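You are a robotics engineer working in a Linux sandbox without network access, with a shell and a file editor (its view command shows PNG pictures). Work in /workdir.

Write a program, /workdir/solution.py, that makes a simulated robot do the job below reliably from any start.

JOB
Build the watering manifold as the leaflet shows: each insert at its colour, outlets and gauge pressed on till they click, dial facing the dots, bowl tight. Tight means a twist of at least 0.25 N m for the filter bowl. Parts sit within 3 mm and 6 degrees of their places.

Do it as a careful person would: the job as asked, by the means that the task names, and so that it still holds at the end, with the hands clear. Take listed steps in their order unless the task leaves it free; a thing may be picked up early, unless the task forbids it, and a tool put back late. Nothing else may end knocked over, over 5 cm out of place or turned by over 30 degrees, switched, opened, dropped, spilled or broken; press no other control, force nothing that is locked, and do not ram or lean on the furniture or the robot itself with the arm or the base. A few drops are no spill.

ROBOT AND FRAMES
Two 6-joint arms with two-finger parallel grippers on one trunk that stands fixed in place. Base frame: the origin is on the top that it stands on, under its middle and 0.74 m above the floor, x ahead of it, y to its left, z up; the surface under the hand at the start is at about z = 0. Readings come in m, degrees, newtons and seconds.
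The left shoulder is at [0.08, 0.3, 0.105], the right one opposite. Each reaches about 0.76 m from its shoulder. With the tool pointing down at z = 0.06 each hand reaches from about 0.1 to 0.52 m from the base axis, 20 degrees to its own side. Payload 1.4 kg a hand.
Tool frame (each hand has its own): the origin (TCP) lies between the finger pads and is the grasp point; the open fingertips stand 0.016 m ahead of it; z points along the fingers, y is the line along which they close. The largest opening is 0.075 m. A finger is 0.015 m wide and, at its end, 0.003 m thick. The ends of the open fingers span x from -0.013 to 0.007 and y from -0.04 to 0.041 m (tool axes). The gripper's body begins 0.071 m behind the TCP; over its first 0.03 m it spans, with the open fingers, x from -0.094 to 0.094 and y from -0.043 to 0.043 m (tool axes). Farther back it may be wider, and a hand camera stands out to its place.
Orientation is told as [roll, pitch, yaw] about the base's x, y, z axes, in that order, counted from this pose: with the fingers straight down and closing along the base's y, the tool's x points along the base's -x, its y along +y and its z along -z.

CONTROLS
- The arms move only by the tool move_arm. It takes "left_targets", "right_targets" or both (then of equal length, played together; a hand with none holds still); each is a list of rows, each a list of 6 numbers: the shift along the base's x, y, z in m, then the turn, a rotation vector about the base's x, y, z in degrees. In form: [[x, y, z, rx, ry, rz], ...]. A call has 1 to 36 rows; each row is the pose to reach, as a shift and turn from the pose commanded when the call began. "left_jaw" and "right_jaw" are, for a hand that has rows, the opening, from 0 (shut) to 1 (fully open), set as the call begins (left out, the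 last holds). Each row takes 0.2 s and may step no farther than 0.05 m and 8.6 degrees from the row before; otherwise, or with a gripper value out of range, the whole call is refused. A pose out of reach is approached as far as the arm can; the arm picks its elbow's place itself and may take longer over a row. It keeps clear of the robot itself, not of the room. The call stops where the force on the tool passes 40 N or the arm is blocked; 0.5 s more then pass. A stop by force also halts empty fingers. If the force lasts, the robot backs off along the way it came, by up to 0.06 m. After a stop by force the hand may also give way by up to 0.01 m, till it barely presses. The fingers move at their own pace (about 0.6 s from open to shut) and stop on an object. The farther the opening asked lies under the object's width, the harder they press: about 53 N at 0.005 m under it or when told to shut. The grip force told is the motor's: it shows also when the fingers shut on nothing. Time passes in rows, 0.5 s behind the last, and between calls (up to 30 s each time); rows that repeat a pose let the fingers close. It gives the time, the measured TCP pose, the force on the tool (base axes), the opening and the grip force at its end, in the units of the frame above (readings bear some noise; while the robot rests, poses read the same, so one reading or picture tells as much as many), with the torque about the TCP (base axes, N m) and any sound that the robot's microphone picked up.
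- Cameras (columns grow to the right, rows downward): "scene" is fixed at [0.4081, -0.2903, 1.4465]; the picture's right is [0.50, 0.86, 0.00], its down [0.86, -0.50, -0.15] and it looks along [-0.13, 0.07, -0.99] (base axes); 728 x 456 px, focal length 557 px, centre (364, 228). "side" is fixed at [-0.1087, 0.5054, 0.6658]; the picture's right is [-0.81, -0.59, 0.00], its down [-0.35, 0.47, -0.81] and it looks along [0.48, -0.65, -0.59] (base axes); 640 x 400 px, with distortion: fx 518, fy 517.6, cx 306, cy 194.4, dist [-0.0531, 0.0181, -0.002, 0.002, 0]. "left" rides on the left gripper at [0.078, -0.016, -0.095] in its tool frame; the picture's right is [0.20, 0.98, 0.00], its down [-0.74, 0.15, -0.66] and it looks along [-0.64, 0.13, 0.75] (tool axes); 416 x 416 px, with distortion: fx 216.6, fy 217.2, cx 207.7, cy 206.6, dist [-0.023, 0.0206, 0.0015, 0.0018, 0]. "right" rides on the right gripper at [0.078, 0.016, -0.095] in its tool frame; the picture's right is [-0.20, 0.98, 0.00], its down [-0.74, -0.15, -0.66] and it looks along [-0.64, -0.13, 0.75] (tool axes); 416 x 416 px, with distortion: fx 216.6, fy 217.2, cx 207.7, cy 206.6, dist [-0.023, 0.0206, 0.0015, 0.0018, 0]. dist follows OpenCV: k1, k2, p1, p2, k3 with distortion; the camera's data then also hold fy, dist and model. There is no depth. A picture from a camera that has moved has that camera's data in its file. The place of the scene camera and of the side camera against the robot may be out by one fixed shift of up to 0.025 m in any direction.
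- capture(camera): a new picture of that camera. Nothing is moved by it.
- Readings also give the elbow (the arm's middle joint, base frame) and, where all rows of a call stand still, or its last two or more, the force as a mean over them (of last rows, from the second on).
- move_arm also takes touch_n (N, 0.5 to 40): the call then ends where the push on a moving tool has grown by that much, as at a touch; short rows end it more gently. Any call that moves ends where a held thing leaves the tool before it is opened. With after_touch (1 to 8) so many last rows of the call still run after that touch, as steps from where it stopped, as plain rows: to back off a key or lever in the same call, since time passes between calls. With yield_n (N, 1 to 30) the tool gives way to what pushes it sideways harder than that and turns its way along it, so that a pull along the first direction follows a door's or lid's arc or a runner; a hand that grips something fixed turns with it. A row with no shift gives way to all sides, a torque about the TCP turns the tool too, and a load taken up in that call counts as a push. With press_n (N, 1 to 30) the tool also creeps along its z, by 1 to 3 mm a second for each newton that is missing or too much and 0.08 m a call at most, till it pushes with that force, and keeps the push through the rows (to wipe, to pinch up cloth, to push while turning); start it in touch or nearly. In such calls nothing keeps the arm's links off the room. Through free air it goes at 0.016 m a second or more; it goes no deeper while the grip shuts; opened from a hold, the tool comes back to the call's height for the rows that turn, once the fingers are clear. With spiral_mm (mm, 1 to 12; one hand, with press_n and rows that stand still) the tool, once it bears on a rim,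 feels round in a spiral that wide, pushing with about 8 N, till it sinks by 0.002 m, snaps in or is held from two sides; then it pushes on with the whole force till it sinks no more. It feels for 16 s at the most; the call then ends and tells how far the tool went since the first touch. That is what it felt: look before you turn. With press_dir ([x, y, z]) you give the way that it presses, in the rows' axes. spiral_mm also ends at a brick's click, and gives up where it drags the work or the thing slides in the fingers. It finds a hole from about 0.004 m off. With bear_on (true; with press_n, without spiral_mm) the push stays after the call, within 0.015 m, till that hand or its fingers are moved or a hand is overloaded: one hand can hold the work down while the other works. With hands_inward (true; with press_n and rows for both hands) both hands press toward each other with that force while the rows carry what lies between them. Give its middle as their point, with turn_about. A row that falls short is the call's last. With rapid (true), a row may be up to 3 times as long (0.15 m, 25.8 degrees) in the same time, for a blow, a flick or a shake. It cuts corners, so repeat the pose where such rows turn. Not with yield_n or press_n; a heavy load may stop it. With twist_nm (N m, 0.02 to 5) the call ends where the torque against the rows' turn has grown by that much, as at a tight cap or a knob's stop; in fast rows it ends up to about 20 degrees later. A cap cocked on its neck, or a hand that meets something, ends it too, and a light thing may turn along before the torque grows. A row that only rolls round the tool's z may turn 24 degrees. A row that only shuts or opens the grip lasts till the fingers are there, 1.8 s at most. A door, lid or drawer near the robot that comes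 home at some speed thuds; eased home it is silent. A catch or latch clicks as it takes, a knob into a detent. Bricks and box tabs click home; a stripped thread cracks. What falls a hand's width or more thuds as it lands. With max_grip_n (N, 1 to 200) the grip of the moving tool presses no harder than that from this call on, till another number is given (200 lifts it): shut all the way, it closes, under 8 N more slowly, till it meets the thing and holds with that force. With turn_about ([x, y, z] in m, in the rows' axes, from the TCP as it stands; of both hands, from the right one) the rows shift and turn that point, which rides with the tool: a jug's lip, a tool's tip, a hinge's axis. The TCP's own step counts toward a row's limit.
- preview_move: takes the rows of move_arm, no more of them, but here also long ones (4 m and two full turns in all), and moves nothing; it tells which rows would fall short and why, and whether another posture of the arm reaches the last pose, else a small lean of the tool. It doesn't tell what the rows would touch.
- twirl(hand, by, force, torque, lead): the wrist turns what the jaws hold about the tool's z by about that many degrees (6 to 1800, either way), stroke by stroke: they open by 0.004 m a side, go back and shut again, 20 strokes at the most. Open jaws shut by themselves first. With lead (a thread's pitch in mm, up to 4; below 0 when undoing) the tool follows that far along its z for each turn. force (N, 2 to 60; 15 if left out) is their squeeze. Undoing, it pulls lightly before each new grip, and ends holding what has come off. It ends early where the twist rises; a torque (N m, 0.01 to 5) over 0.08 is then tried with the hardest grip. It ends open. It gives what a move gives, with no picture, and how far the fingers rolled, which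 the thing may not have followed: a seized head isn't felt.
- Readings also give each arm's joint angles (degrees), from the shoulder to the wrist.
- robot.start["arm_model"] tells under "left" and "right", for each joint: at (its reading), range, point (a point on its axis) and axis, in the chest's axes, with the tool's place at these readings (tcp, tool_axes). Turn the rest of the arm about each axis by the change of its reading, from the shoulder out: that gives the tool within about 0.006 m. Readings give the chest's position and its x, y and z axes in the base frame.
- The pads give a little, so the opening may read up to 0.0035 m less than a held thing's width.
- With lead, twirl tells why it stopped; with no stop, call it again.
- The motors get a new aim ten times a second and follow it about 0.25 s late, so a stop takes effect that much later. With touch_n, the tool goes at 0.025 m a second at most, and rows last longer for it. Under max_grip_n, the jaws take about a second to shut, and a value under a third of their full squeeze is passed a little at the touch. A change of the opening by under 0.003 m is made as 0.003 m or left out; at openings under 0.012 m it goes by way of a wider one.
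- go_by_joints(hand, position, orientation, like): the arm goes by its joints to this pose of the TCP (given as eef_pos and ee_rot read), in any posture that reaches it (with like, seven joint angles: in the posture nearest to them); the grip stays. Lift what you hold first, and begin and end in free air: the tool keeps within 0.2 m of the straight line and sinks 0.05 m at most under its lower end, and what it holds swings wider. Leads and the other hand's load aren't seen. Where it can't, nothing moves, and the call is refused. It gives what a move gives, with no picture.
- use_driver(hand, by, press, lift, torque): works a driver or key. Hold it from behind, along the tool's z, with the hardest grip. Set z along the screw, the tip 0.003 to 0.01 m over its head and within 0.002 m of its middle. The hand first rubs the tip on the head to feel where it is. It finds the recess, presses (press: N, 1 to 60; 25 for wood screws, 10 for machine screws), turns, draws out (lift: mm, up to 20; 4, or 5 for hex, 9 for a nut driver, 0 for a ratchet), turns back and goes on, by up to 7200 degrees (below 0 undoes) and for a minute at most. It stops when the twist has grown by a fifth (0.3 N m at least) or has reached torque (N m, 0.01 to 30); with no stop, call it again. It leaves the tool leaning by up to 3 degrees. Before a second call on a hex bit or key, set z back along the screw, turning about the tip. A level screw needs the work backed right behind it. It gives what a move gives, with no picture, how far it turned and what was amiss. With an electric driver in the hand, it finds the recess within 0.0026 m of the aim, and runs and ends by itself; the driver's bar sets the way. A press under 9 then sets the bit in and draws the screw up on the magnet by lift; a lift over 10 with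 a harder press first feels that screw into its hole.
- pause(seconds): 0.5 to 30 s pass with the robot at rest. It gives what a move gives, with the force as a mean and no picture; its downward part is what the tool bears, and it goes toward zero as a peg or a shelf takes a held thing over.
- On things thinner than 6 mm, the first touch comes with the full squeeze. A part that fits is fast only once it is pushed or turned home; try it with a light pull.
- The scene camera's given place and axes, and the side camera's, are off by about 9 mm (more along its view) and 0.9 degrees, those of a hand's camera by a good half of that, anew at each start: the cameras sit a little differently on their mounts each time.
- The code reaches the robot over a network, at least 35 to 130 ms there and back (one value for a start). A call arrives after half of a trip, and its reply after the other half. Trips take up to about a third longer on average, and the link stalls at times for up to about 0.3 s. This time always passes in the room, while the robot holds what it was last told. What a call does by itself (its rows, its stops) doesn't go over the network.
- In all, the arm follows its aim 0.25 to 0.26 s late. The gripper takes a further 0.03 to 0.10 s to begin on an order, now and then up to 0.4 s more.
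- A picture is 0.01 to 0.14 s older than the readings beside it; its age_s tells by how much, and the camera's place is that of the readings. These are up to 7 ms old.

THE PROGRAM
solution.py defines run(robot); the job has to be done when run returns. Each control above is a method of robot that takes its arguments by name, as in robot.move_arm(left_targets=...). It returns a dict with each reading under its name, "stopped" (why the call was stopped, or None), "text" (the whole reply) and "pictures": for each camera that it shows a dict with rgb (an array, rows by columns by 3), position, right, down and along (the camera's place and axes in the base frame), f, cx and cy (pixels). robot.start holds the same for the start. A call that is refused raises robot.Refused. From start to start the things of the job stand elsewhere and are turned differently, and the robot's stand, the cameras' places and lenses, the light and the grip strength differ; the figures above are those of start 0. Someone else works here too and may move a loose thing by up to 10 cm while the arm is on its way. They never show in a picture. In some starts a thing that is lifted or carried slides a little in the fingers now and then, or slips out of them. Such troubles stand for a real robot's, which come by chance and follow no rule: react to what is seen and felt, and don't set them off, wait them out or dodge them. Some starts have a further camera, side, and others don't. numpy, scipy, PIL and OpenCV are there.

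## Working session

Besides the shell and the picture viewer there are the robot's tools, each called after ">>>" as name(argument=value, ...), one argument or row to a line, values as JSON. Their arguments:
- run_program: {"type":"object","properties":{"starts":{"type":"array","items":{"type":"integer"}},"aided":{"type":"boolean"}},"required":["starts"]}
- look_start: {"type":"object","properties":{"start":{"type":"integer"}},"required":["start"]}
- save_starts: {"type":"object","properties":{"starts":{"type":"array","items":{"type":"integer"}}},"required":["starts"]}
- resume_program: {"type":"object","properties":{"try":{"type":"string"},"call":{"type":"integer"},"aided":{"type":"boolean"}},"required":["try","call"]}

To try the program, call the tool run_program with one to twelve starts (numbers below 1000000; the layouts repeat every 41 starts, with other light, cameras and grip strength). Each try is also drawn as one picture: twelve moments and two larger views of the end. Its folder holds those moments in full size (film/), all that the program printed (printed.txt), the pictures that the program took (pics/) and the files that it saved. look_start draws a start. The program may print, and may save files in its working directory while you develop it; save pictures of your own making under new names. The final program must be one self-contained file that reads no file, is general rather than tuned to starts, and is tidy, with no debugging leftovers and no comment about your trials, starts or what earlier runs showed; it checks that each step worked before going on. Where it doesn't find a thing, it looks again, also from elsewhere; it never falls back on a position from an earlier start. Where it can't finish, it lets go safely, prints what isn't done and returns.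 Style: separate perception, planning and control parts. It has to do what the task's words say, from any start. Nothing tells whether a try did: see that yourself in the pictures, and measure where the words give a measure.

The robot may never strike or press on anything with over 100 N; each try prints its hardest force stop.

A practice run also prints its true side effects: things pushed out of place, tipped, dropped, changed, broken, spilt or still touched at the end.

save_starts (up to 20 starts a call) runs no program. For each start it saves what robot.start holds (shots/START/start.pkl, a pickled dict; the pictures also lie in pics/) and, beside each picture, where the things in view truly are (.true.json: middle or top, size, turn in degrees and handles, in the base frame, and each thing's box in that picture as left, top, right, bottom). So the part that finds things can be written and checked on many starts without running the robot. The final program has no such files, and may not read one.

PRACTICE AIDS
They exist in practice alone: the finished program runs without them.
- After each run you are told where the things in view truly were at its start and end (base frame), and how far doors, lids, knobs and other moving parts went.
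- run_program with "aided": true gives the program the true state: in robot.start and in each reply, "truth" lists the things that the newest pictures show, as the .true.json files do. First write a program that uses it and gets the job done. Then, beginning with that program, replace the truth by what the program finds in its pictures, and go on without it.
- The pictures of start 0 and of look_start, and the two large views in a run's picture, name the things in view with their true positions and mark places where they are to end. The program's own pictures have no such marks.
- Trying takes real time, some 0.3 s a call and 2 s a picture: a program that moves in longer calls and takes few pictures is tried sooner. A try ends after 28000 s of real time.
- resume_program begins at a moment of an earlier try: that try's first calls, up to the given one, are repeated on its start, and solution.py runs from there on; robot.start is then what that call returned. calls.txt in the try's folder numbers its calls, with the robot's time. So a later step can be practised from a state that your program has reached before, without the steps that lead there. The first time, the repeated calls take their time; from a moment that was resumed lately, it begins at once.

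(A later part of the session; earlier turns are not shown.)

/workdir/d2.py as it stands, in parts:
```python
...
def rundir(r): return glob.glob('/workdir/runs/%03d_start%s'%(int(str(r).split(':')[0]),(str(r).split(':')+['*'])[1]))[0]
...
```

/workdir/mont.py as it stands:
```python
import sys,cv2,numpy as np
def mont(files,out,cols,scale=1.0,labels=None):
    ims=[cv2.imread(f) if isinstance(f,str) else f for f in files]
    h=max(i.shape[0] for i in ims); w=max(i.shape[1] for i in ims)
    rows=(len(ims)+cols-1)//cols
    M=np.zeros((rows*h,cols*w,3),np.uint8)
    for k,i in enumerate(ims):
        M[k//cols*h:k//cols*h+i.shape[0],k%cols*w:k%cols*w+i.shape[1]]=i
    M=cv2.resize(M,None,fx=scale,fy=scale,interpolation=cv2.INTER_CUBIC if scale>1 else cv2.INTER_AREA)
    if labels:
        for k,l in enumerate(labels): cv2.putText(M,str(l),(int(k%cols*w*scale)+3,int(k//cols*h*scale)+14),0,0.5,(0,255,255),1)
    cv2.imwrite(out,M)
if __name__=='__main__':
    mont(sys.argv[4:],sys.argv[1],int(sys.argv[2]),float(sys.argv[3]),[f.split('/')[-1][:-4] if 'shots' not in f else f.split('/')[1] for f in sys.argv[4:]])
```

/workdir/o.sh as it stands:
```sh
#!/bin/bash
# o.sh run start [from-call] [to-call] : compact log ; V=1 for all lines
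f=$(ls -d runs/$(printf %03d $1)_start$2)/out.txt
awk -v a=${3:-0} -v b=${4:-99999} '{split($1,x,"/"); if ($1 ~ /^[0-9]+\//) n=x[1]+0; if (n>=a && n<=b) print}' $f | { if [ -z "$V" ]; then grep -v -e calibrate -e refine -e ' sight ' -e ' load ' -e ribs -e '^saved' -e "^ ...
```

```bash
cd /workdir && ls runs/041_start440 | grep -v '^p[0-9]' ; cat runs/041_start440/printed.txt | tail -40 | cut -c1-400; cat > /tmp/tr.py <<'E'
from d2 import *
import sys
L=pickle.load(open(rundir(sys.argv[1])+'/calls.pkl','rb'))
for n,(nm,kw,r) in enumerate(L,1):
    for th in r.get('truth') or []:
        if sys.argv[2] in th['name'] and nm=='capture' and n>int(sys.argv[3]): print(n,th['centre'],th['tilt'],th['yaw'],end=' | ')
E
./py /tmp/tr.py 041:440 white 240 | cut -c1-5000
```

```text
calls.pkl
calls.txt
film
film.png
out.txt
pics
printed.txt
solution.py
state_blue_insert.pkl
state_filter_bowl.pkl
state_filter_screen.pkl
state_gauge.pkl
state_green_insert.pkl
state_outlet_blue_dot.pkl
state_outlet_green_dot.pkl
state_outlet_red_dot.pkl
state_outlet_white_dot.pkl
state_outlet_yellow_dot.pkl
state_prep.pkl
state_red_insert.pkl
state_seal_ring.pkl
state_white_insert.pkl
state_yellow_insert.pkl
245 [0.503, -0.5, 0.043] 1 -130.0 | 249 [0.288, -0.423, 0.075] 2 -126.0 | 253 [0.287, -0.423, 0.079] 1 -126.0 | 258 [0.289, -0.422, 0.076] 1 -126.0 | 271 [0.296, -0.427, 0.065] 25 -127.0 | 275 [0.295, -0.427, 0.136] 24 -127.0 | 278 [0.289, -0.421, 0.077] 9 -142.0 | 281 [0.285, -0.418, 0.079] 8 -143.0 | 286 [0.287, -0.419, 0.075] 8 -143.0 | 297 [0.292, -0.426, 0.061] 7 -143.0 | 301 [0.292, -0.426, 0.061] 7 -143.0 | 305 [0.292, -0.426, 0.061] 7 -143.0 | 308 [0.292, -0.426, 0.061] 7 -143.0 | 312 [0.292, -0.426, 0.061] 7 -143.0 | 323 [0.293, -0.426, 0.059] 6 -143.0 | 327 [0.293, -0.426, 0.059] 6 -143.0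 | 330 [0.293, -0.426, 0.059] 6 -143.0 | 334 [0.293, -0.426, 0.059] 6 -143.0 | 338 [0.293, -0.426, 0.059] 6 -143.0 | 343 [0.293, -0.426, 0.059] 6 -143.0 | 350 [0.293, -0.426, 0.059] 6 -143.0 | 354 [0.293, -0.426, 0.059] 6 -143.0 | 358 [0.293, -0.426, 0.059] 6 -143.0 | 362 [0.293, -0.426, 0.059] 6 -143.0 | 372 [0.293, -0.426, 0.059] 6 -143.0 | 376 [0.293, -0.426, 0.059] 6 -143.0 | 379 [0.293, -0.426, 0.059] 6 -143.0 | 383 [0.293, -0.426, 0.059] 6 -143.0 | 392 [0.293, -0.426, 0.059] 6 -143.0 | 395 [0.293, -0.426, 0.059] 6 -143.0 | 397 [0.293, -0.426, 0.059] 6 -143.0 | 402 [0.293, -0.426, 0.059] 6 -143.0 | 420 [0.293, -0.426, 0.059] 6 -143.0 | 423 [0.293, -0.426, 0.059] 6 -143.0 | 427 [0.293, -0.426, 0.059] 6 -143.0 | 436 [0.293, -0.426, 0.059] 6 -143.0 | 439 [0.293, -0.426, 0.059] 6 -143.0 | 442 [0.293, -0.426, 0.059] 6 -143.0 | 449 [0.293, -0.426, 0.059] 6 -143.0 | 469 [0.293, -0.426, 0.059] 6 -143.0 | 473 [0.293, -0.426, 0.059] 6 -143.0 | 477 [0.293, -0.426, 0.059] 6 -143.0 | 485 [0.293, -0.426, 0.059] 6 -143.0 | 489 [0.293, -0.426, 0.059] 6 -143.0 | 491 [0.293, -0.426, 0.059] 6 -143.0 | 496 [0.293, -0.426, 0.059] 6 -143.0 | 514 [0.293, -0.426, 0.059] 6 -143.0 | 517 [0.293, -0.426, 0.059] 6 -143.0 | 521 [0.293, -0.426, 0.059] 6 -143.0 | 526 [0.293, -0.426, 0.059] 6 -143.0 | 534 [0.293, -0.426, 0.059] 6 -143.0 | 540 [0.293, -0.426, 0.059] 6 -143.0 | 543 [0.293, -0.426, 0.059] 6 -143.0 | 549 [0.293, -0.426, 0.059] 6 -143.0 | 555 [0.293, -0.426, 0.059] 6 -143.0 | 567 [0.293, -0.426, 0.059] 6 -143.0 | 572 [0.293, -0.426, 0.059] 6 -143.0 | 575 [0.293, -0.426, 0.059] 6 -143.0 | 581 [0.293, -0.426, 0.059] 6 -143.0 | 599 [0.293, -0.426, 0.059] 6 -143.0 | 603 [0.293, -0.426, 0.059] 6 -143.0 | 608 [0.293, -0.426, 0.059] 6 -143.0 | 620 [0.293, -0.426, 0.059] 6 -143.0 | 623 [0.293,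 -0.426, 0.059] 6 -143.0 | 626 [0.293, -0.426, 0.059] 6 -143.0 | 633 [0.293, -0.426, 0.059] 6 -143.0 | 654 [0.293, -0.426, 0.059] 6 -143.0 | 657 [0.293, -0.426, 0.059] 6 -143.0 | 661 [0.293, -0.426, 0.059] 6 -143.0 | 670 [0.293, -0.426, 0.059] 6 -143.0 | 673 [0.293, -0.426, 0.059] 6 -143.0 | 676 [0.293, -0.426, 0.059] 6 -143.0 | 682 [0.293, -0.426, 0.059] 6 -143.0 | 693 [0.293, -0.426, 0.059] 6 -143.0 | 696 [0.293, -0.426, 0.059] 6 -143.0 | 700 [0.293, -0.426, 0.059] 6 -143.0 | 710 [0.293, -0.426, 0.059] 6 -143.0 | 715 [0.293, -0.426, 0.059] 6 -143.0 | 718 [0.293, -0.426, 0.059] 6 -143.0 | 724 [0.293, -0.426, 0.059] 6 -143.0 | 737 [0.293, -0.426, 0.059] 6 -143.0 | 741 [0.293, -0.426, 0.059] 6 -143.0 | 744 [0.293, -0.426, 0.059] 6 -143.0 | 747 [0.293, -0.426, 0.059] 6 -143.0 | 751 [0.293, -0.426, 0.059] 6 -143.0 | 760 [0.293, -0.426, 0.059] 6 -143.0 | 764 [0.293, -0.426, 0.059] 6 -143.0 | 768 [0.293, -0.426, 0.059] 6 -143.0 | 771 [0.293, -0.426, 0.059] 6 -143.0 | 774 [0.293, -0.426, 0.059] 6 -143.0 | 777 [0.293, -0.426, 0.059] 6 -143.0 | 780 [0.293, -0.426, 0.059] 6 -143.0 | 783 [0.293, -0.426, 0.059] 6 -143.0 | 786 [0.293, -0.426, 0.059] 6 -143.0 | 789 [0.293, -0.426, 0.059] 6 -143.0 | 792 [0.293, -0.426, 0.059] 6 -143.0 | 795 [0.293, -0.426, 0.059] 6 -143.0 | 800 [0.293, -0.426, 0.059] 6 -143.0 | 809 [0.293, -0.426, 0.059] 6 -143.0 | 814 [0.293, -0.426, 0.059] 6 -143.0 | 828 [0.293, -0.426, 0.059] 6 -143.0 | 837 [0.293, -0.426, 0.059] 6 -143.0 | 843 [0.293, -0.426, 0.059] 6 -143.0 | 855 [0.293, -0.426, 0.059] 6 -143.0 | 865 [0.293, -0.426, 0.059] 6 -143.0 | 868 [0.293, -0.426, 0.059] 6 -143.0 | 871 [0.293, -0.426, 0.059] 6 -143.0 | 877 [0.293, -0.426, 0.059] 6 -143.0 | 901 [0.293, -0.426, 0.059] 6 -143.0 | 987 [0.293, -0.426, 0.059] 6 -143.0 | 990 [0.293, -0.426, 0.059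] 6 -143.0 | 994 [0.293, -0.426, 0.059] 6 -143.0 | 1004 [0.293, -0.426, 0.059] 6 -143.0 | 1008 [0.293, -0.426, 0.059] 6 -143.0 | 1011 [0.293, -0.426, 0.059] 6 -143.0 | 1019 [0.293, -0.426, 0.059] 6 -143.0 | 1033 [0.293, -0.426, 0.059] 6 -143.0 | 1039 [0.293, -0.426, 0.059] 6 -143.0 | 1051 [0.293, -0.426, 0.059] 6 -143.0 | 1054 [0.293, -0.426, 0.059] 6 -143.0 | 1057 [0.293, -0.426, 0.059] 6 -143.0 | 1064 [0.293, -0.426, 0.059] 6 -143.0 | 1081 [0.293, -0.426, 0.059] 6 -143.0 | 1084 [0.293, -0.426, 0.059] 6 -143.0 | 
```

```bash
cd /workdir && cat src/c_perception.py | head -420
```

```text
# ======================================================================================
# Perception
# ======================================================================================

# A colour is told by log(R/G), log(B/G) and log brightness, each against the bench top.
# For each material: its share of a picture, then mean, spread and correlations (12, 13, 23).
MATERIALS = {
#MAT
}
COLOUR_LOW, COLOUR_STEP, COLOUR_CELLS = np.array([-1.2, -1.7, -2.2]), np.array([0.025, 0.025, 0.1]), (128, 128, 36)


def evidence_tables():
    """For each material and colour cell: the log odds that a pixel shows that material."""
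    cells = np.stack(np.meshgrid(*map(np.arange, COLOUR_CELLS), indexing="ij"), -1).reshape(-1, 3)
    colours = (COLOUR_LOW + (cells + 0.5) * COLOUR_STEP).astype(np.float32)
    density, anything = {}, 1e-3
    for name, (share, mean, spread, (ab, ac, bc)) in MATERIALS.items():
        root = np.linalg.cholesky(np.array([[1, ab, ac], [ab, 1, bc], [ac, bc, 1]]) * np.outer(spread, spread))
        squared = (((colours - mean) @ np.linalg.inv(root).T) ** 2).sum(1)
        density[name] = (0.07 / np.linalg.det(root) * (1 + squared / 8) ** -5.5).astype(np.float32)
        anything = anything + share * density[name]
    return {name: np.clip(np.log(value / anything + 1e-9), -3, 3).astype(np.float32)
            for name, value in density.items()}


EVIDENCE = evidence_tables()


def told_camera(picture):
    """The camera's pose as the robot tells it."""
    pose = shift(*np.array(picture["position"]) * 1000)
    u, _, v = np.linalg.svd(np.array([picture["right"], picture["down"], picture["along"]]).T)
    pose[:3, :3] = u @ v
    return pose


def sample(image, pixels, border=None):
    pixels = np.asarray(pixels, np.float32)
    grid = pixels if pixels.ndim == 3 else pixels[None]
    mode = cv2.BORDER_REPLICATE if border is None else cv2.BORDER_CONSTANT
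    values = cv2.remap(image, grid[..., 0], grid[..., 1], cv2.INTER_LINEAR, borderMode=mode, borderValue=border or 0)
    return values if pixels.ndim == 3 else values[0]


def fill_hull(image, pixels, value):
    hull = cv2.convexHull(np.round(np.clip(pixels, -3000, 3000) * 16).astype(np.int32))
    cv2.fillConvexPoly(image, hull, value, shift=4)


class View:
    """An undistorted picture with its camera's pose.

    One mask tells which pixels are in the open, another which of those are still unexplained.
    """

    def __init__(self, picture, pose):
        self.focal = np.array([picture["f"], picture.get("fy", picture["f"])])
        self.centre = np.array([picture["cx"], picture["cy"]])
        self.rgb = np.asarray(picture["rgb"], np.float32)
        self.size = self.rgb.shape[1::-1]
        if np.any(picture.get("dist", 0)):
            lens = np.array([[self.focal[0], 0, self.centre[0]], [0, self.focal[1], self.centre[1]], [0, 0, 1]])
            maps = cv2.initUndistortRectifyMap(lens, np.array(picture["dist"], float), None, lens,
                                               self.size, cv2.CV_32FC1)
            self.rgb = np.maximum(cv2.remap(self.rgb, *maps, cv2.INTER_CUBIC, borderMode=cv2.BORDER_REPLICATE), 0)
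        self.pose = pose
        self.open, self.fresh = np.ones((2, *self.rgb.shape[:2]), np.float32)
        self.cells = None

    def without(self, points):
        """The same view with a convex thing hidden."""
        view = copy.copy(self)
        view.open, view.fresh = self.open.copy(), self.fresh.copy()
        view.hide(points, 3)
        return view

    def unmasked(self):
        view = copy.copy(self)
        view.open = np.ones_like(self.open)
        return view

    @property
    def eye(self):
        return self.pose[:3, 3]

    def project(self, points):
        local = (np.asarray(points) - self.eye) @ self.pose[:3, :3]
        return local[..., :2] / np.maximum(local[..., 2:], 5) * self.focal + self.centre

    def on_plane(self, pixels, z):
        pixels = np.asarray(pixels, float)
        rays = np.c_[(pixels - self.centre) / self.focal, np.ones(len(pixels))] @ self.pose[:3, :3].T
        return self.eye + rays * ((z - self.eye[2]) / np.minimum(rays[:, 2], -0.02))[:, None]

    def in_front(self, points):
        return (np.atleast_2d(points) - self.eye) @ self.pose[:3, 2] > 20

    def sees(self, points):
        return (sample(self.open, self.project(np.atleast_2d(points)), 0) > 0.99) & self.in_front(points)

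    def hide(self, points, margin=2):
        """Marks the outline of a convex thing as not in the open."""
        pixels = self.project(points)
        fill_hull(self.open, (pixels[:, None] + circle(margin, count=8)[:, :2]).reshape(-1, 2), 0)
        self.fresh *= self.open

    def colours(self):
        """Colour features, with the most common greenish colour of the picture as the bench's."""
        logs = np.log(cv2.GaussianBlur(self.rgb, (0, 0), 0.6) + 12)
        features = np.dstack([logs[..., 0] - logs[..., 1], logs[..., 2] - logs[..., 1], logs.mean(2)])
        rows, columns = np.nonzero(self.open[::4, ::4])
        ground = self.on_plane(np.c_[columns, rows] * 4, 0)
        some = features[::4, ::4][rows, columns]
        greenish = (some[:, 0] > -0.35) & (some[:, 0] < 0.06) & (some[:, 0] + some[:, 1] < -0.08) & (some[:, 2] > 4.2)
        on_bench = greenish & (length((ground[:, :2] - (330, -200)) / (270, 500)) < 1)
        some = some[on_bench if on_bench.sum() > 100 else greenish if greenish.any() else slice(None)]
        bench = np.median(some, axis=0)
        for reach in (0.12, 0.08):
            near = length((some - bench) / (1, 1, 5)) < reach
            bench = np.median(some[near], axis=0) if near.any() else bench
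        return features - bench

    def evidence(self, material):
        if self.cells is None:
            cells = np.clip((self.colours() - COLOUR_LOW) / COLOUR_STEP, 0, np.subtract(COLOUR_CELLS, 1))
            self.cells = np.ravel_multi_index(cells.astype(int).transpose(2, 0, 1), COLOUR_CELLS)
        return EVIDENCE[material][self.cells]

    def bare(self):
        return np.maximum(self.evidence("bench"), self.evidence("shadow")) > -0.7


def visible_pieces(shape, pose, eye):
    """The pieces that face the eye, the farthest first. Of a gauge's steel, what is upright mirrors the bench."""
    eye = place(inverse(pose), eye)
    looks = {"case": "mirror", "back": "steel"} if abs(pose[2, 1]) > 0.7 else {"case": "steel", "back": "mirror"}
    pieces = [replace(piece, material=looks[piece.material]) if piece.material in looks else piece
              for piece in shape.pieces if piece.normal is None or (eye - piece.points[0]) @ piece.normal > 0]
    return sorted(pieces, key=lambda piece: -abs(piece.level - eye[2]))


# ----- Coarse search: slide a drawing of the thing over the colour evidence. -----

def match(view, shape, poses, reach, cell, ranked=True):
    """Slides each pose along the bench by up to reach; gives (score, pose) pairs, if ranked the best first.

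    The picture and the drawing are both cast onto a level plane through the thing. The score
    is the evidence summed over the drawing, in mm2, less the like colour just around it.
    """
    middle = place(poses[0], shape.middle)

    def cast(points):
        rays = points - view.eye
        return (view.eye + rays * ((middle[2] - view.eye[2]) / np.minimum(rays[:, 2:], -8)) - middle)[:, :2] / cell

    half = int(min(max(np.abs(cast(place(pose, shape.points))).max() for pose in poses), 150)) + 4
    slide = int(np.ceil(reach / cell))
    steps = np.arange(-half - slide, half + slide + 1) * cell
    pixels = view.project(middle + np.dstack([*np.meshgrid(steps, steps), np.zeros((len(steps),) * 2)]))
    shown = [visible_pieces(shape, pose, view.eye) for pose in poses]
    materials = sorted({piece.material for pieces in shown for piece in pieces} & set(MATERIALS))
    layers = [sample(view.evidence(material) * view.fresh, pixels, 0) for material in materials]
    alike = np.maximum(np.max(layers, axis=0), 0)
    results = []
    for pose, pieces in zip(poses, shown):
        drawing = np.zeros((2 * half + 1,) * 2, np.uint8)
        for piece in pieces:
            label = materials.index(piece.material) + 1 if piece.material in materials else 255
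            fill_hull(drawing, cast(place(pose, piece.points)) + half, label)
        body = (drawing > 0).astype(np.uint8)
        rim = cv2.dilate(body, np.ones((7, 7), np.uint8)) - cv2.dilate(body, np.ones((3, 3), np.uint8))
        score = -0.7 * cv2.matchTemplate(alike, rim.astype(np.float32), cv2.TM_CCORR)
        for label, layer in enumerate(layers, 1):
            score += cv2.matchTemplate(layer, (drawing == label).astype(np.float32), cv2.TM_CCORR)
        _, best, _, (column, row) = cv2.minMaxLoc(score)
        results.append((best * cell ** 2, shift((column - slide) * cell, (row - slide) * cell) @ pose))
    return sorted(results, key=lambda result: -result[0]) if ranked else results


def agreement(view, shape, pose):
    """Mean evidence over the thing's drawing (-3 to 3), and the share of it that is in the open."""
    drawing, pieces = draw(view, shape, pose)
    total = count = 0.0
    for label, piece in enumerate(pieces, 1):
        if piece.material in MATERIALS:
            weights = view.fresh[drawing == label]
            total += view.evidence(piece.material)[drawing == label] @ weights
            count += weights.sum()
    whole = cv2.contourArea(cv2.convexHull(view.project(place(pose, shape.points)).astype(np.float32)))
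    return total / max(count, 1), view.fresh[drawing > 0].sum() / max(whole, 1)


def stands_out(view, shape, pose):
    """Whether bare bench, or what is known already, shows around the thing."""
    body = (draw(view, shape, pose)[0] > 0).astype(np.uint8)
    around = cv2.dilate(body, np.ones((13, 13), np.uint8)) > cv2.dilate(body, np.ones((5, 5), np.uint8))
    return (view.bare()[around] | (view.fresh[around] == 0)).mean() > 0.55


def draw(view, shape, pose):
    pieces = visible_pieces(shape, pose, view.eye)
    drawing = np.zeros(view.open.shape, np.uint8)
    for label, piece in enumerate(pieces, 1):
        fill_hull(drawing, view.project(place(pose, piece.points)), label)
    return drawing, pieces


# ----- Fine fit: pull a model's edges onto the picture's edges. -----

@dataclass
class Edges:
    """Points of a model, the picture's normal at each, and how far off the picture's edge lies.

    The weights tell how plain each edge is, the dues how surely it ought to show.
    """
    points: np.ndarray
    normals: np.ndarray
    offsets: np.ndarray
    weights: np.ndarray
    dues: np.ndarray


def scan_lines(view, points, normals, reach):
    steps = np.arange(-reach - 1.5, reach + 1.6, 0.5)
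    return steps[2:-2], view.project(points)[:, None] + steps[:, None] * normals[:, None]


def strongest(points, normals, steps, strength, reach, gate=1.0, due=1.0):
    """Picks the strongest step near the middle of each scan line, to a fraction of a pixel."""
    rows = np.arange(len(points))
    peaks = (strength[:, 1:-1] >= strength[:, :-2]) & (strength[:, 1:-1] >= strength[:, 2:])
    merit = (strength * gate * np.exp(-0.5 * (steps / reach) ** 2))[:, 1:-1] * peaks
    best = merit.argmax(1) + 1
    before, peak, after = (strength[rows, best + k] for k in (-1, 0, 1))
    offsets = steps[best] + 0.25 * np.clip((before - after) / np.minimum(before - 2 * peak + after, -1e-6), -2, 2)
    return Edges(points, normals, offsets, np.clip((merit[rows, best - 1] - 6) / 30, 0, 1), np.full(len(rows), due))


def marked_edges(view, points, tangents, outward, contrast, reach):
    """Finds edges whose change of colour, going outward, is known."""
    pixels = view.project(points)
    normals = unit((view.project(points + 0.1 * tangents) - pixels)[:, ::-1] * (1, -1))
    across = ((view.project(points + outward) - pixels) * normals).sum(1)
    normals *= np.sign(across)[:, None]
    steps, lines = scan_lines(view, points, normals, reach)
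    signal = (sample(view.rgb, lines) * unit(contrast)[:, None]).sum(2)
    edges = strongest(points, normals, steps, signal[:, 4:] - signal[:, :-4], reach)
    edges.weights *= (sample(view.open, pixels, 0) > 0.99) & (np.abs(across) > 0.3)
    return edges


def leaving(view, material, lines):
    """For each step along the scan lines: how sure it is that the material ends there, from 0 to 1."""
    if material in ("mirror", "steel"):
        return 0.8
    inward = np.pad(sample(view.evidence(material), lines), ((0, 0), (2, 2)), "edge")
    return np.clip((inward[:, :-8] - inward[:, 8:]) / 2, 0, 1)


def shape_edges(view, shape, pose, reach):
    """Finds the outlines between the thing's materials and around it."""
    drawing, pieces = draw(view, shape, pose)
    names = np.array([""] + [piece.material for piece in pieces])
    limit = np.subtract(view.size, 1)
    found = []
    for piece in (p for p in pieces if p.material in (*MATERIALS, "hollow", "mirror")):
        world = place(pose, piece.points)
        pixels = view.project(world)
        loop = cv2.convexHull(pixels.astype(np.float32), returnPoints=False)[:, 0]
        loop = np.r_[loop, loop[0]]
        run = np.r_[0, np.cumsum(length(np.diff(pixels[loop], axis=0)))]
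        if not 6 < run[-1] < 3000:
            continue
        spots = np.arange(0.7, run[-1], max(2.0, run[-1] / 120))
        points = np.stack([np.interp(spots, run, world[loop, k]) for k in range(3)], 1)
        index = np.searchsorted(run, spots)
        normals = unit(pixels[loop[index]] - pixels[loop[index - 1]])[:, ::-1] * (1, -1)
        pixels = view.project(points)
        inner, outer = (names[drawing[tuple(np.clip(np.round(pixels + side * normals), 0, limit).astype(int).T[::-1])]]
                        for side in (-1.2, 2.0))
        keep = (inner == piece.material) & (outer != piece.material)
        keep &= sample(view.open, pixels + 2 * normals, 0) * sample(view.open, pixels - 2 * normals, 0) > 0.99
        material = piece.material
        if material == "hollow":
            material, normals = shape.pieces[0].material, -normals
        if keep.any():
            steps, lines = scan_lines(view, points[keep], normals[keep], reach + 0.5)
            colours = sample(view.rgb, lines)
            found.append(strongest(points[keep], normals[keep], steps, length(colours[:, 4:] - colours[:, :-4]),
                                   reach, leaving(view, material, lines), 0.3 if material == "mirror" else 1.0))
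    if not found:
        return Edges(np.zeros((0, 3)), np.zeros((0, 2)), *np.zeros((3, 0)))
    return Edges(*(np.concatenate([getattr(e, name) for e in found]) for name in Edges.__annotations__))


def spread(shifts, turns, axes=np.eye(4)):
    """Information matrix of a pose that is known within these deviations along the given axes."""
    both = np.kron(np.eye(2), axes[:3, :3])
    return both @ np.diag(1.0 / np.r_[np.broadcast_to(shifts, 3), np.broadcast_to(turns, 3)] ** 2) @ both.T


@dataclass
class Fit:
    pose: np.ndarray
    support: float
    share: float
    information: np.ndarray


def fit_pose(view, find_edges, pose, prior, pivot, reaches=(3, 2.5, 2, 2), expected=None, swell=1e-3):
    """Robust least squares on the edges that find_edges(view, pose, reach) gives.

    The prior is the information about the expected pose, at the pivot (in the thing's frame).
    All edges may seem swollen alike, by about swell pixels, so that size tells little of distance.
    The support is the number of edge points that lie on the model at the end; share is their share.
    """
    expected = pose if expected is None else expected
    known = np.pad(prior, (0, 1))
    known[6, 6] = swell ** -2
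    for reach in reaches:
        about = place(pose, pivot)
        edges = find_edges(view, pose, reach)
        local = (edges.points - view.eye) @ view.pose[:3, :3]
        scaled = edges.normals * view.focal / local[:, 2:]
        push = np.c_[scaled, -(scaled * local[:, :2]).sum(1) / local[:, 2]] @ view.pose[:3, :3].T
        rows = np.c_[push, np.cross(edges.points - about, push) * RAD, np.ones(len(push))]
        step, pull = np.zeros(7), np.r_[prior @ gap(pose, expected, pivot), 0]
        for width in (reach / 2, reach / 3, reach / 4, reach / 4):
            robust = edges.weights / (1 + ((edges.offsets - rows @ step) / width) ** 2) / EDGE_NOISE ** 2
            information = rows.T @ (rows * robust[:, None])
            step = np.linalg.solve(information + known, rows.T @ (robust * edges.offsets) + pull)
        pose = nudged(pose, step[:6], about)
    support = edges.dues @ ((np.abs(edges.offsets - rows @ step) < 0.8) & (edges.weights > 0.1))
    return Fit(pose, support, support / max(edges.dues.sum(), 1), information[:6, :6])


EDGE_NOISE = 0.8


def fit_shape(view, shape, pose, prior, **options):
    return fit_pose(view, lambda seen, now, reach: shape_edges(seen, shape, now, reach),
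                    pose, prior, shape.middle, swell=0.4, **options)


# ----- The board as the landmark for all cameras. -----

def board_marks():
    """Edge points with outward direction, colour change and the range of facing that shows them."""
    dots = ((50, 90, 170), (215, 175, 40), (200, 50, 50), (215, 205, 195), (60, 135, 60))
    wood, top, marks = np.array([190, 135, 85]), BOARD_HIGH[2], []

    def add(points, outward, contrast, facing=(-1, 1)):
        marks.append(np.c_[points, np.broadcast_to(outward, points.shape),
                           np.tile(np.r_[contrast, facing], (len(points), 1))])

    def add_circle(x, y, z, radius, count, *more):
        add(circle(radius, z, count, x, y), circle(1, 0, count), *more)

    for x, dot in zip(PORT_X, dots):
        add_circle(x, DOT_Y, top, DOT_RADIUS, 24, wood - dot)
        add_circle(x, 0, 54.47, 5.77, 16, (1, 1, 1))
    add_circle(GAUGE_X, 0, 56.65, 5.24, 16, (1, 1, 0))
    add_circle(GAUGE_X, 0, 56.65, 10.79, 24, (-1, -0.8, 0.5), (-1, 0))
    add_circle(HEAD_X, 0, 59.23, 13.3, 32, (1, 1, 1), (0, 1))
    foot = circle(HEAD_RADIUS, top, 48, HEAD_X)
    foot = foot[np.abs(foot[:, 1]) > 23]
    add(foot, unit(foot - (HEAD_X, 0, top)), (1, 0.5, 0), (0.1, 1))
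    (x0, y0, _), (x1, y1, _) = BOARD_LOW, BOARD_HIGH
    for a, b, outward in (((x0, y0), (x1, y0), (0, -1, 0)), ((x0, y1), (x1, y1), (0, 1, 0)),
                          ((x0, y0), (x0, y1), (-1, 0, 0)), ((x1, y0), (x1, y1), (1, 0, 0))):
        add(along([(*a, top), (*b, top)], 7)[0], outward, (-1, 1, 0.3), (-1, 0.02))
        add(along([(*a, 0), (*b, 0)], 14)[0], outward, (-1, 1, 0.3), (0.1, 1))
    for side in (-1, 1):
        add(along([(-185, side * BODY_HALF, top), (115, side * BODY_HALF, top)], 7)[0],
            (0, side, 0), (1, 0.5, 0), (0.1, 1))
    return np.vstack(marks)


BOARD_MARKS = board_marks()


def board_edges(view, pose, reach, mounted=()):
    """Finds the board's marks, but for those behind the manifold or a mounted part (points, in its frame)."""
    points, outward, contrast, facing = np.split(BOARD_MARKS, (3, 6, 9), axis=1)
    eye = place(inverse(pose), view.eye)
    sight = unit(eye - points)
    turned = (outward * sight).sum(1)
    shown = (turned > facing[:, 0]) & (turned < facing[:, 1])

    def crossing(z):
        return (points + sight * ((z - points[:, 2]) / sight[:, 2])[:, None]).T[:2]

    for z in (18, 26, 34, BODY_TOP, PORT_TOP):
        x, y = crossing(z)
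        behind = (np.abs(y) < (BODY_HALF + 1.5 if z <= BODY_TOP else 12)) & (x > -285) & (x < 122)
        behind |= np.hypot(x - HEAD_X, y) < (HEAD_RADIUS + 2 if z <= BODY_TOP else 20)
        shown &= ~behind | (points[:, 2] > 20) | (facing[:, 0] > 0) & (points[:, 2] > 5)
    for part in mounted:
        low, high = part.min(0), part.max(0)
        for z in np.arange(high[2], low[2], -6):
            x, y = crossing(z)
            shown &= (np.hypot(x - (low[0] + high[0]) / 2, y) > (high[0] - low[0]) / 2 + 2) | (points[:, 2] > z)
    world = place(pose, points)
    shown &= view.sees(world)
    shown[0] |= not shown.any()
    outward = outward[shown] @ pose[:3, :3].T
    return marked_edges(view, world[shown], np.cross(pose[:3, 2], outward), outward, contrast[shown], reach)


# ----- The fingers, which tell where a hand's camera sits on its mount. -----

def hide_finger(view, tool, sign, opening, margin):
    for rows in (slice(0, 5), slice(4, 8), slice(7, None)):
        view.hide(place(tool, finger_points(sign, opening, rows)), margin)


def hide_gripper(view, tool, opening):
```

```bash
cd /workdir && V=1 sh o.sh 41 440 243 298 | cut -c1-200 | head -70; ls runs/041_start440 | grep -n "load" | sed -n 1,60p | tr '\n' ' '
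```

```text
245/357s load [1.1 -0.8 -0.3 0 -0.8 -0.1] 45 0.865 15.4
245/357s deliver 2.44 ((r -12 0))
249/363s load [1.2 -0.7 -0.4 -0.2 -0.6 -0.] 49 0.907 15.4
249/363s sight (117 0.983 [-0.5 0 0.9 0.3 0.2 0.2])
253/366s load [1.2 -0.8 -0.4 -0.1 -0.6 -0.] 50 0.926 15.4
253/366s sight (122 0.968 [0.2 0.3 0.1 0.1 0.1 0.1])
258/370s load [1.2 -0.8 -0.5 0 -0.5 -0.1] 49 0.925 15.4
258/370s sight (117 0.983 [-0.6 -0.3 -0.6 0.1 0.1 -0.1])
260/371s aligned [-0.2 0.6 0.2 -0.1 0.1 0.1]
262/373s lowered [-0.4 -1.4 10.2] [0.5 0.4 3.9]
263/374s push 5 [-0.7 -1.9 9.9] 0.91 [-0.1 -0.1 7.4]
264/376s push 10 [-0.5 -2.3 9.5] 0.807 [-0.6 1.2 12.1]
265/377s push 16 [-0.7 -2.6 8.8] 0.906 [0.4 0.3 18.4]
266/378s push 22 [-0.5 -3.5 7.3] 1.11 [-0.2 1.2 22.6]
267/379s push 28 [-1.6 -5.4 4.] 1.7 [0.3 -1.4 27.8]
268/380s push 34 [3.3 2.6 -6.1] 0.521 [1.8 -0.6 28.8]
271/382s load [1.6 -1.3 -3.8 2.1 16.4 -0.7] 54 0.947 15.4
271/382s sight (114 0.974 [-0.6 -0.8 0.1 0 0 -0.1])
271/382s fastened [2.7 2.9 4.]
white insert: it doesn't go in
271/382s SETBACK it doesn't go in 
275/386s load [2.2 -1.2 -4.5 2.2 16.8 -0.8] 46 0.807 15.4
275/386s deliver 3.77 ((r -29 0))
278/390s load [0.1 0 0.1 -0.1 1.6 0.1] 47 0.825 15.4
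278/390s sight (112 0.982 [-1.6 -0.4 0.7 0.4 0.4 -0.])
281/392s load [0.1 0 0.1 -0.1 1.5 0.1] 48 0.842 15.4
281/392s sight (114 0.934 [0.1 0.8 0.2 0.1 -0.1 0.1])
286/395s load [0.1 0 0.1 -0.1 1.5 0.1] 49 0.86 15.4
286/395s sight (108 0.947 [0.4 0 0.3 0.1 0 0.2])
286/395s aligned [0 0.4 -0.3 0 -0.1 -0.1]
289/398s lowered [3.6 2.8 6.3] [-0.5 -0.1 4.5]
290/400s push 5 [3.7 1.4 4.6] 0.286 [1 0 4.]
291/401s push 10 [3.8 0 1.6] 0.667 [-0.6 1.2 10.6]
292/402s push 16 [3.4 -2.5 -1.6] 1.22 [0.9 -0.1 16.6]
293/403s push 22 [2.7 -5.8 -6.9] 2.16 [0.7 -1.2 20.8]
294/404s push 28 [3.4 -7.5 -8.1] 2.33 [0.5 1.3 26.3]
297/407s load [0.1 -0.2 -0.1 0.1 1 -0.] 32 0.561 15.4
297/407s sight (103 0.92 [-2.1 -1.7 -0.2 0 -0.1 -0.4])
297/407s fastened [4.2 2.9 0.4]
18:p007_load.jpg 19:p007_load.pkl 20:p008_load.jpg 21:p008_load.pkl 24:p010_load.jpg 25:p010_load.pkl 26:p011_load.jpg 27:p011_load.pkl 28:p012_load.jpg 29:p012_load.pkl 30:p013_load.jpg 31:p013_load.pkl 32:p014_load.jpg 33:p014_load.pkl 40:p018_load.jpg 41:p018_load.pkl 50:p023_load.jpg 51:p023_load.pkl 52:p024_load.jpg 53:p024_load.pkl 54:p025_load.jpg 55:p025_load.pkl 56:p026_load.jpg 57:p026_load.pkl 58:p027_load.jpg 59:p027_load.pkl 68:p032_load.jpg 69:p032_load.pkl 70:p033_load.jpg 71:p033_load.pkl 72:p034_load.jpg 73:p034_load.pkl 74:p035_load.jpg 75:p035_load.pkl 76:p036_load.jpg 77:p036_load.pkl 86:p041_load.jpg 87:p041_load.pkl 88:p042_load.jpg 89:p042_load.pkl 90:p043_load.jpg 91:p043_load.pkl 92:p044_load.jpg 93:p044_load.pkl 94:p045_load.jpg 95:p045_load.pkl 96:p046_load.jpg 97:p046_load.pkl 98:p047_load.jpg 99:p047_load.pkl 100:p048_load.jpg 101:p048_load.pkl 102:p049_load.jpg 103:p049_load.pkl 104:p050_load.jpg 105:p050_load.pkl 114:p055_load.jpg 115:p055_load.pkl 126:p061_load.jpg 127:p061_load.pkl 
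```

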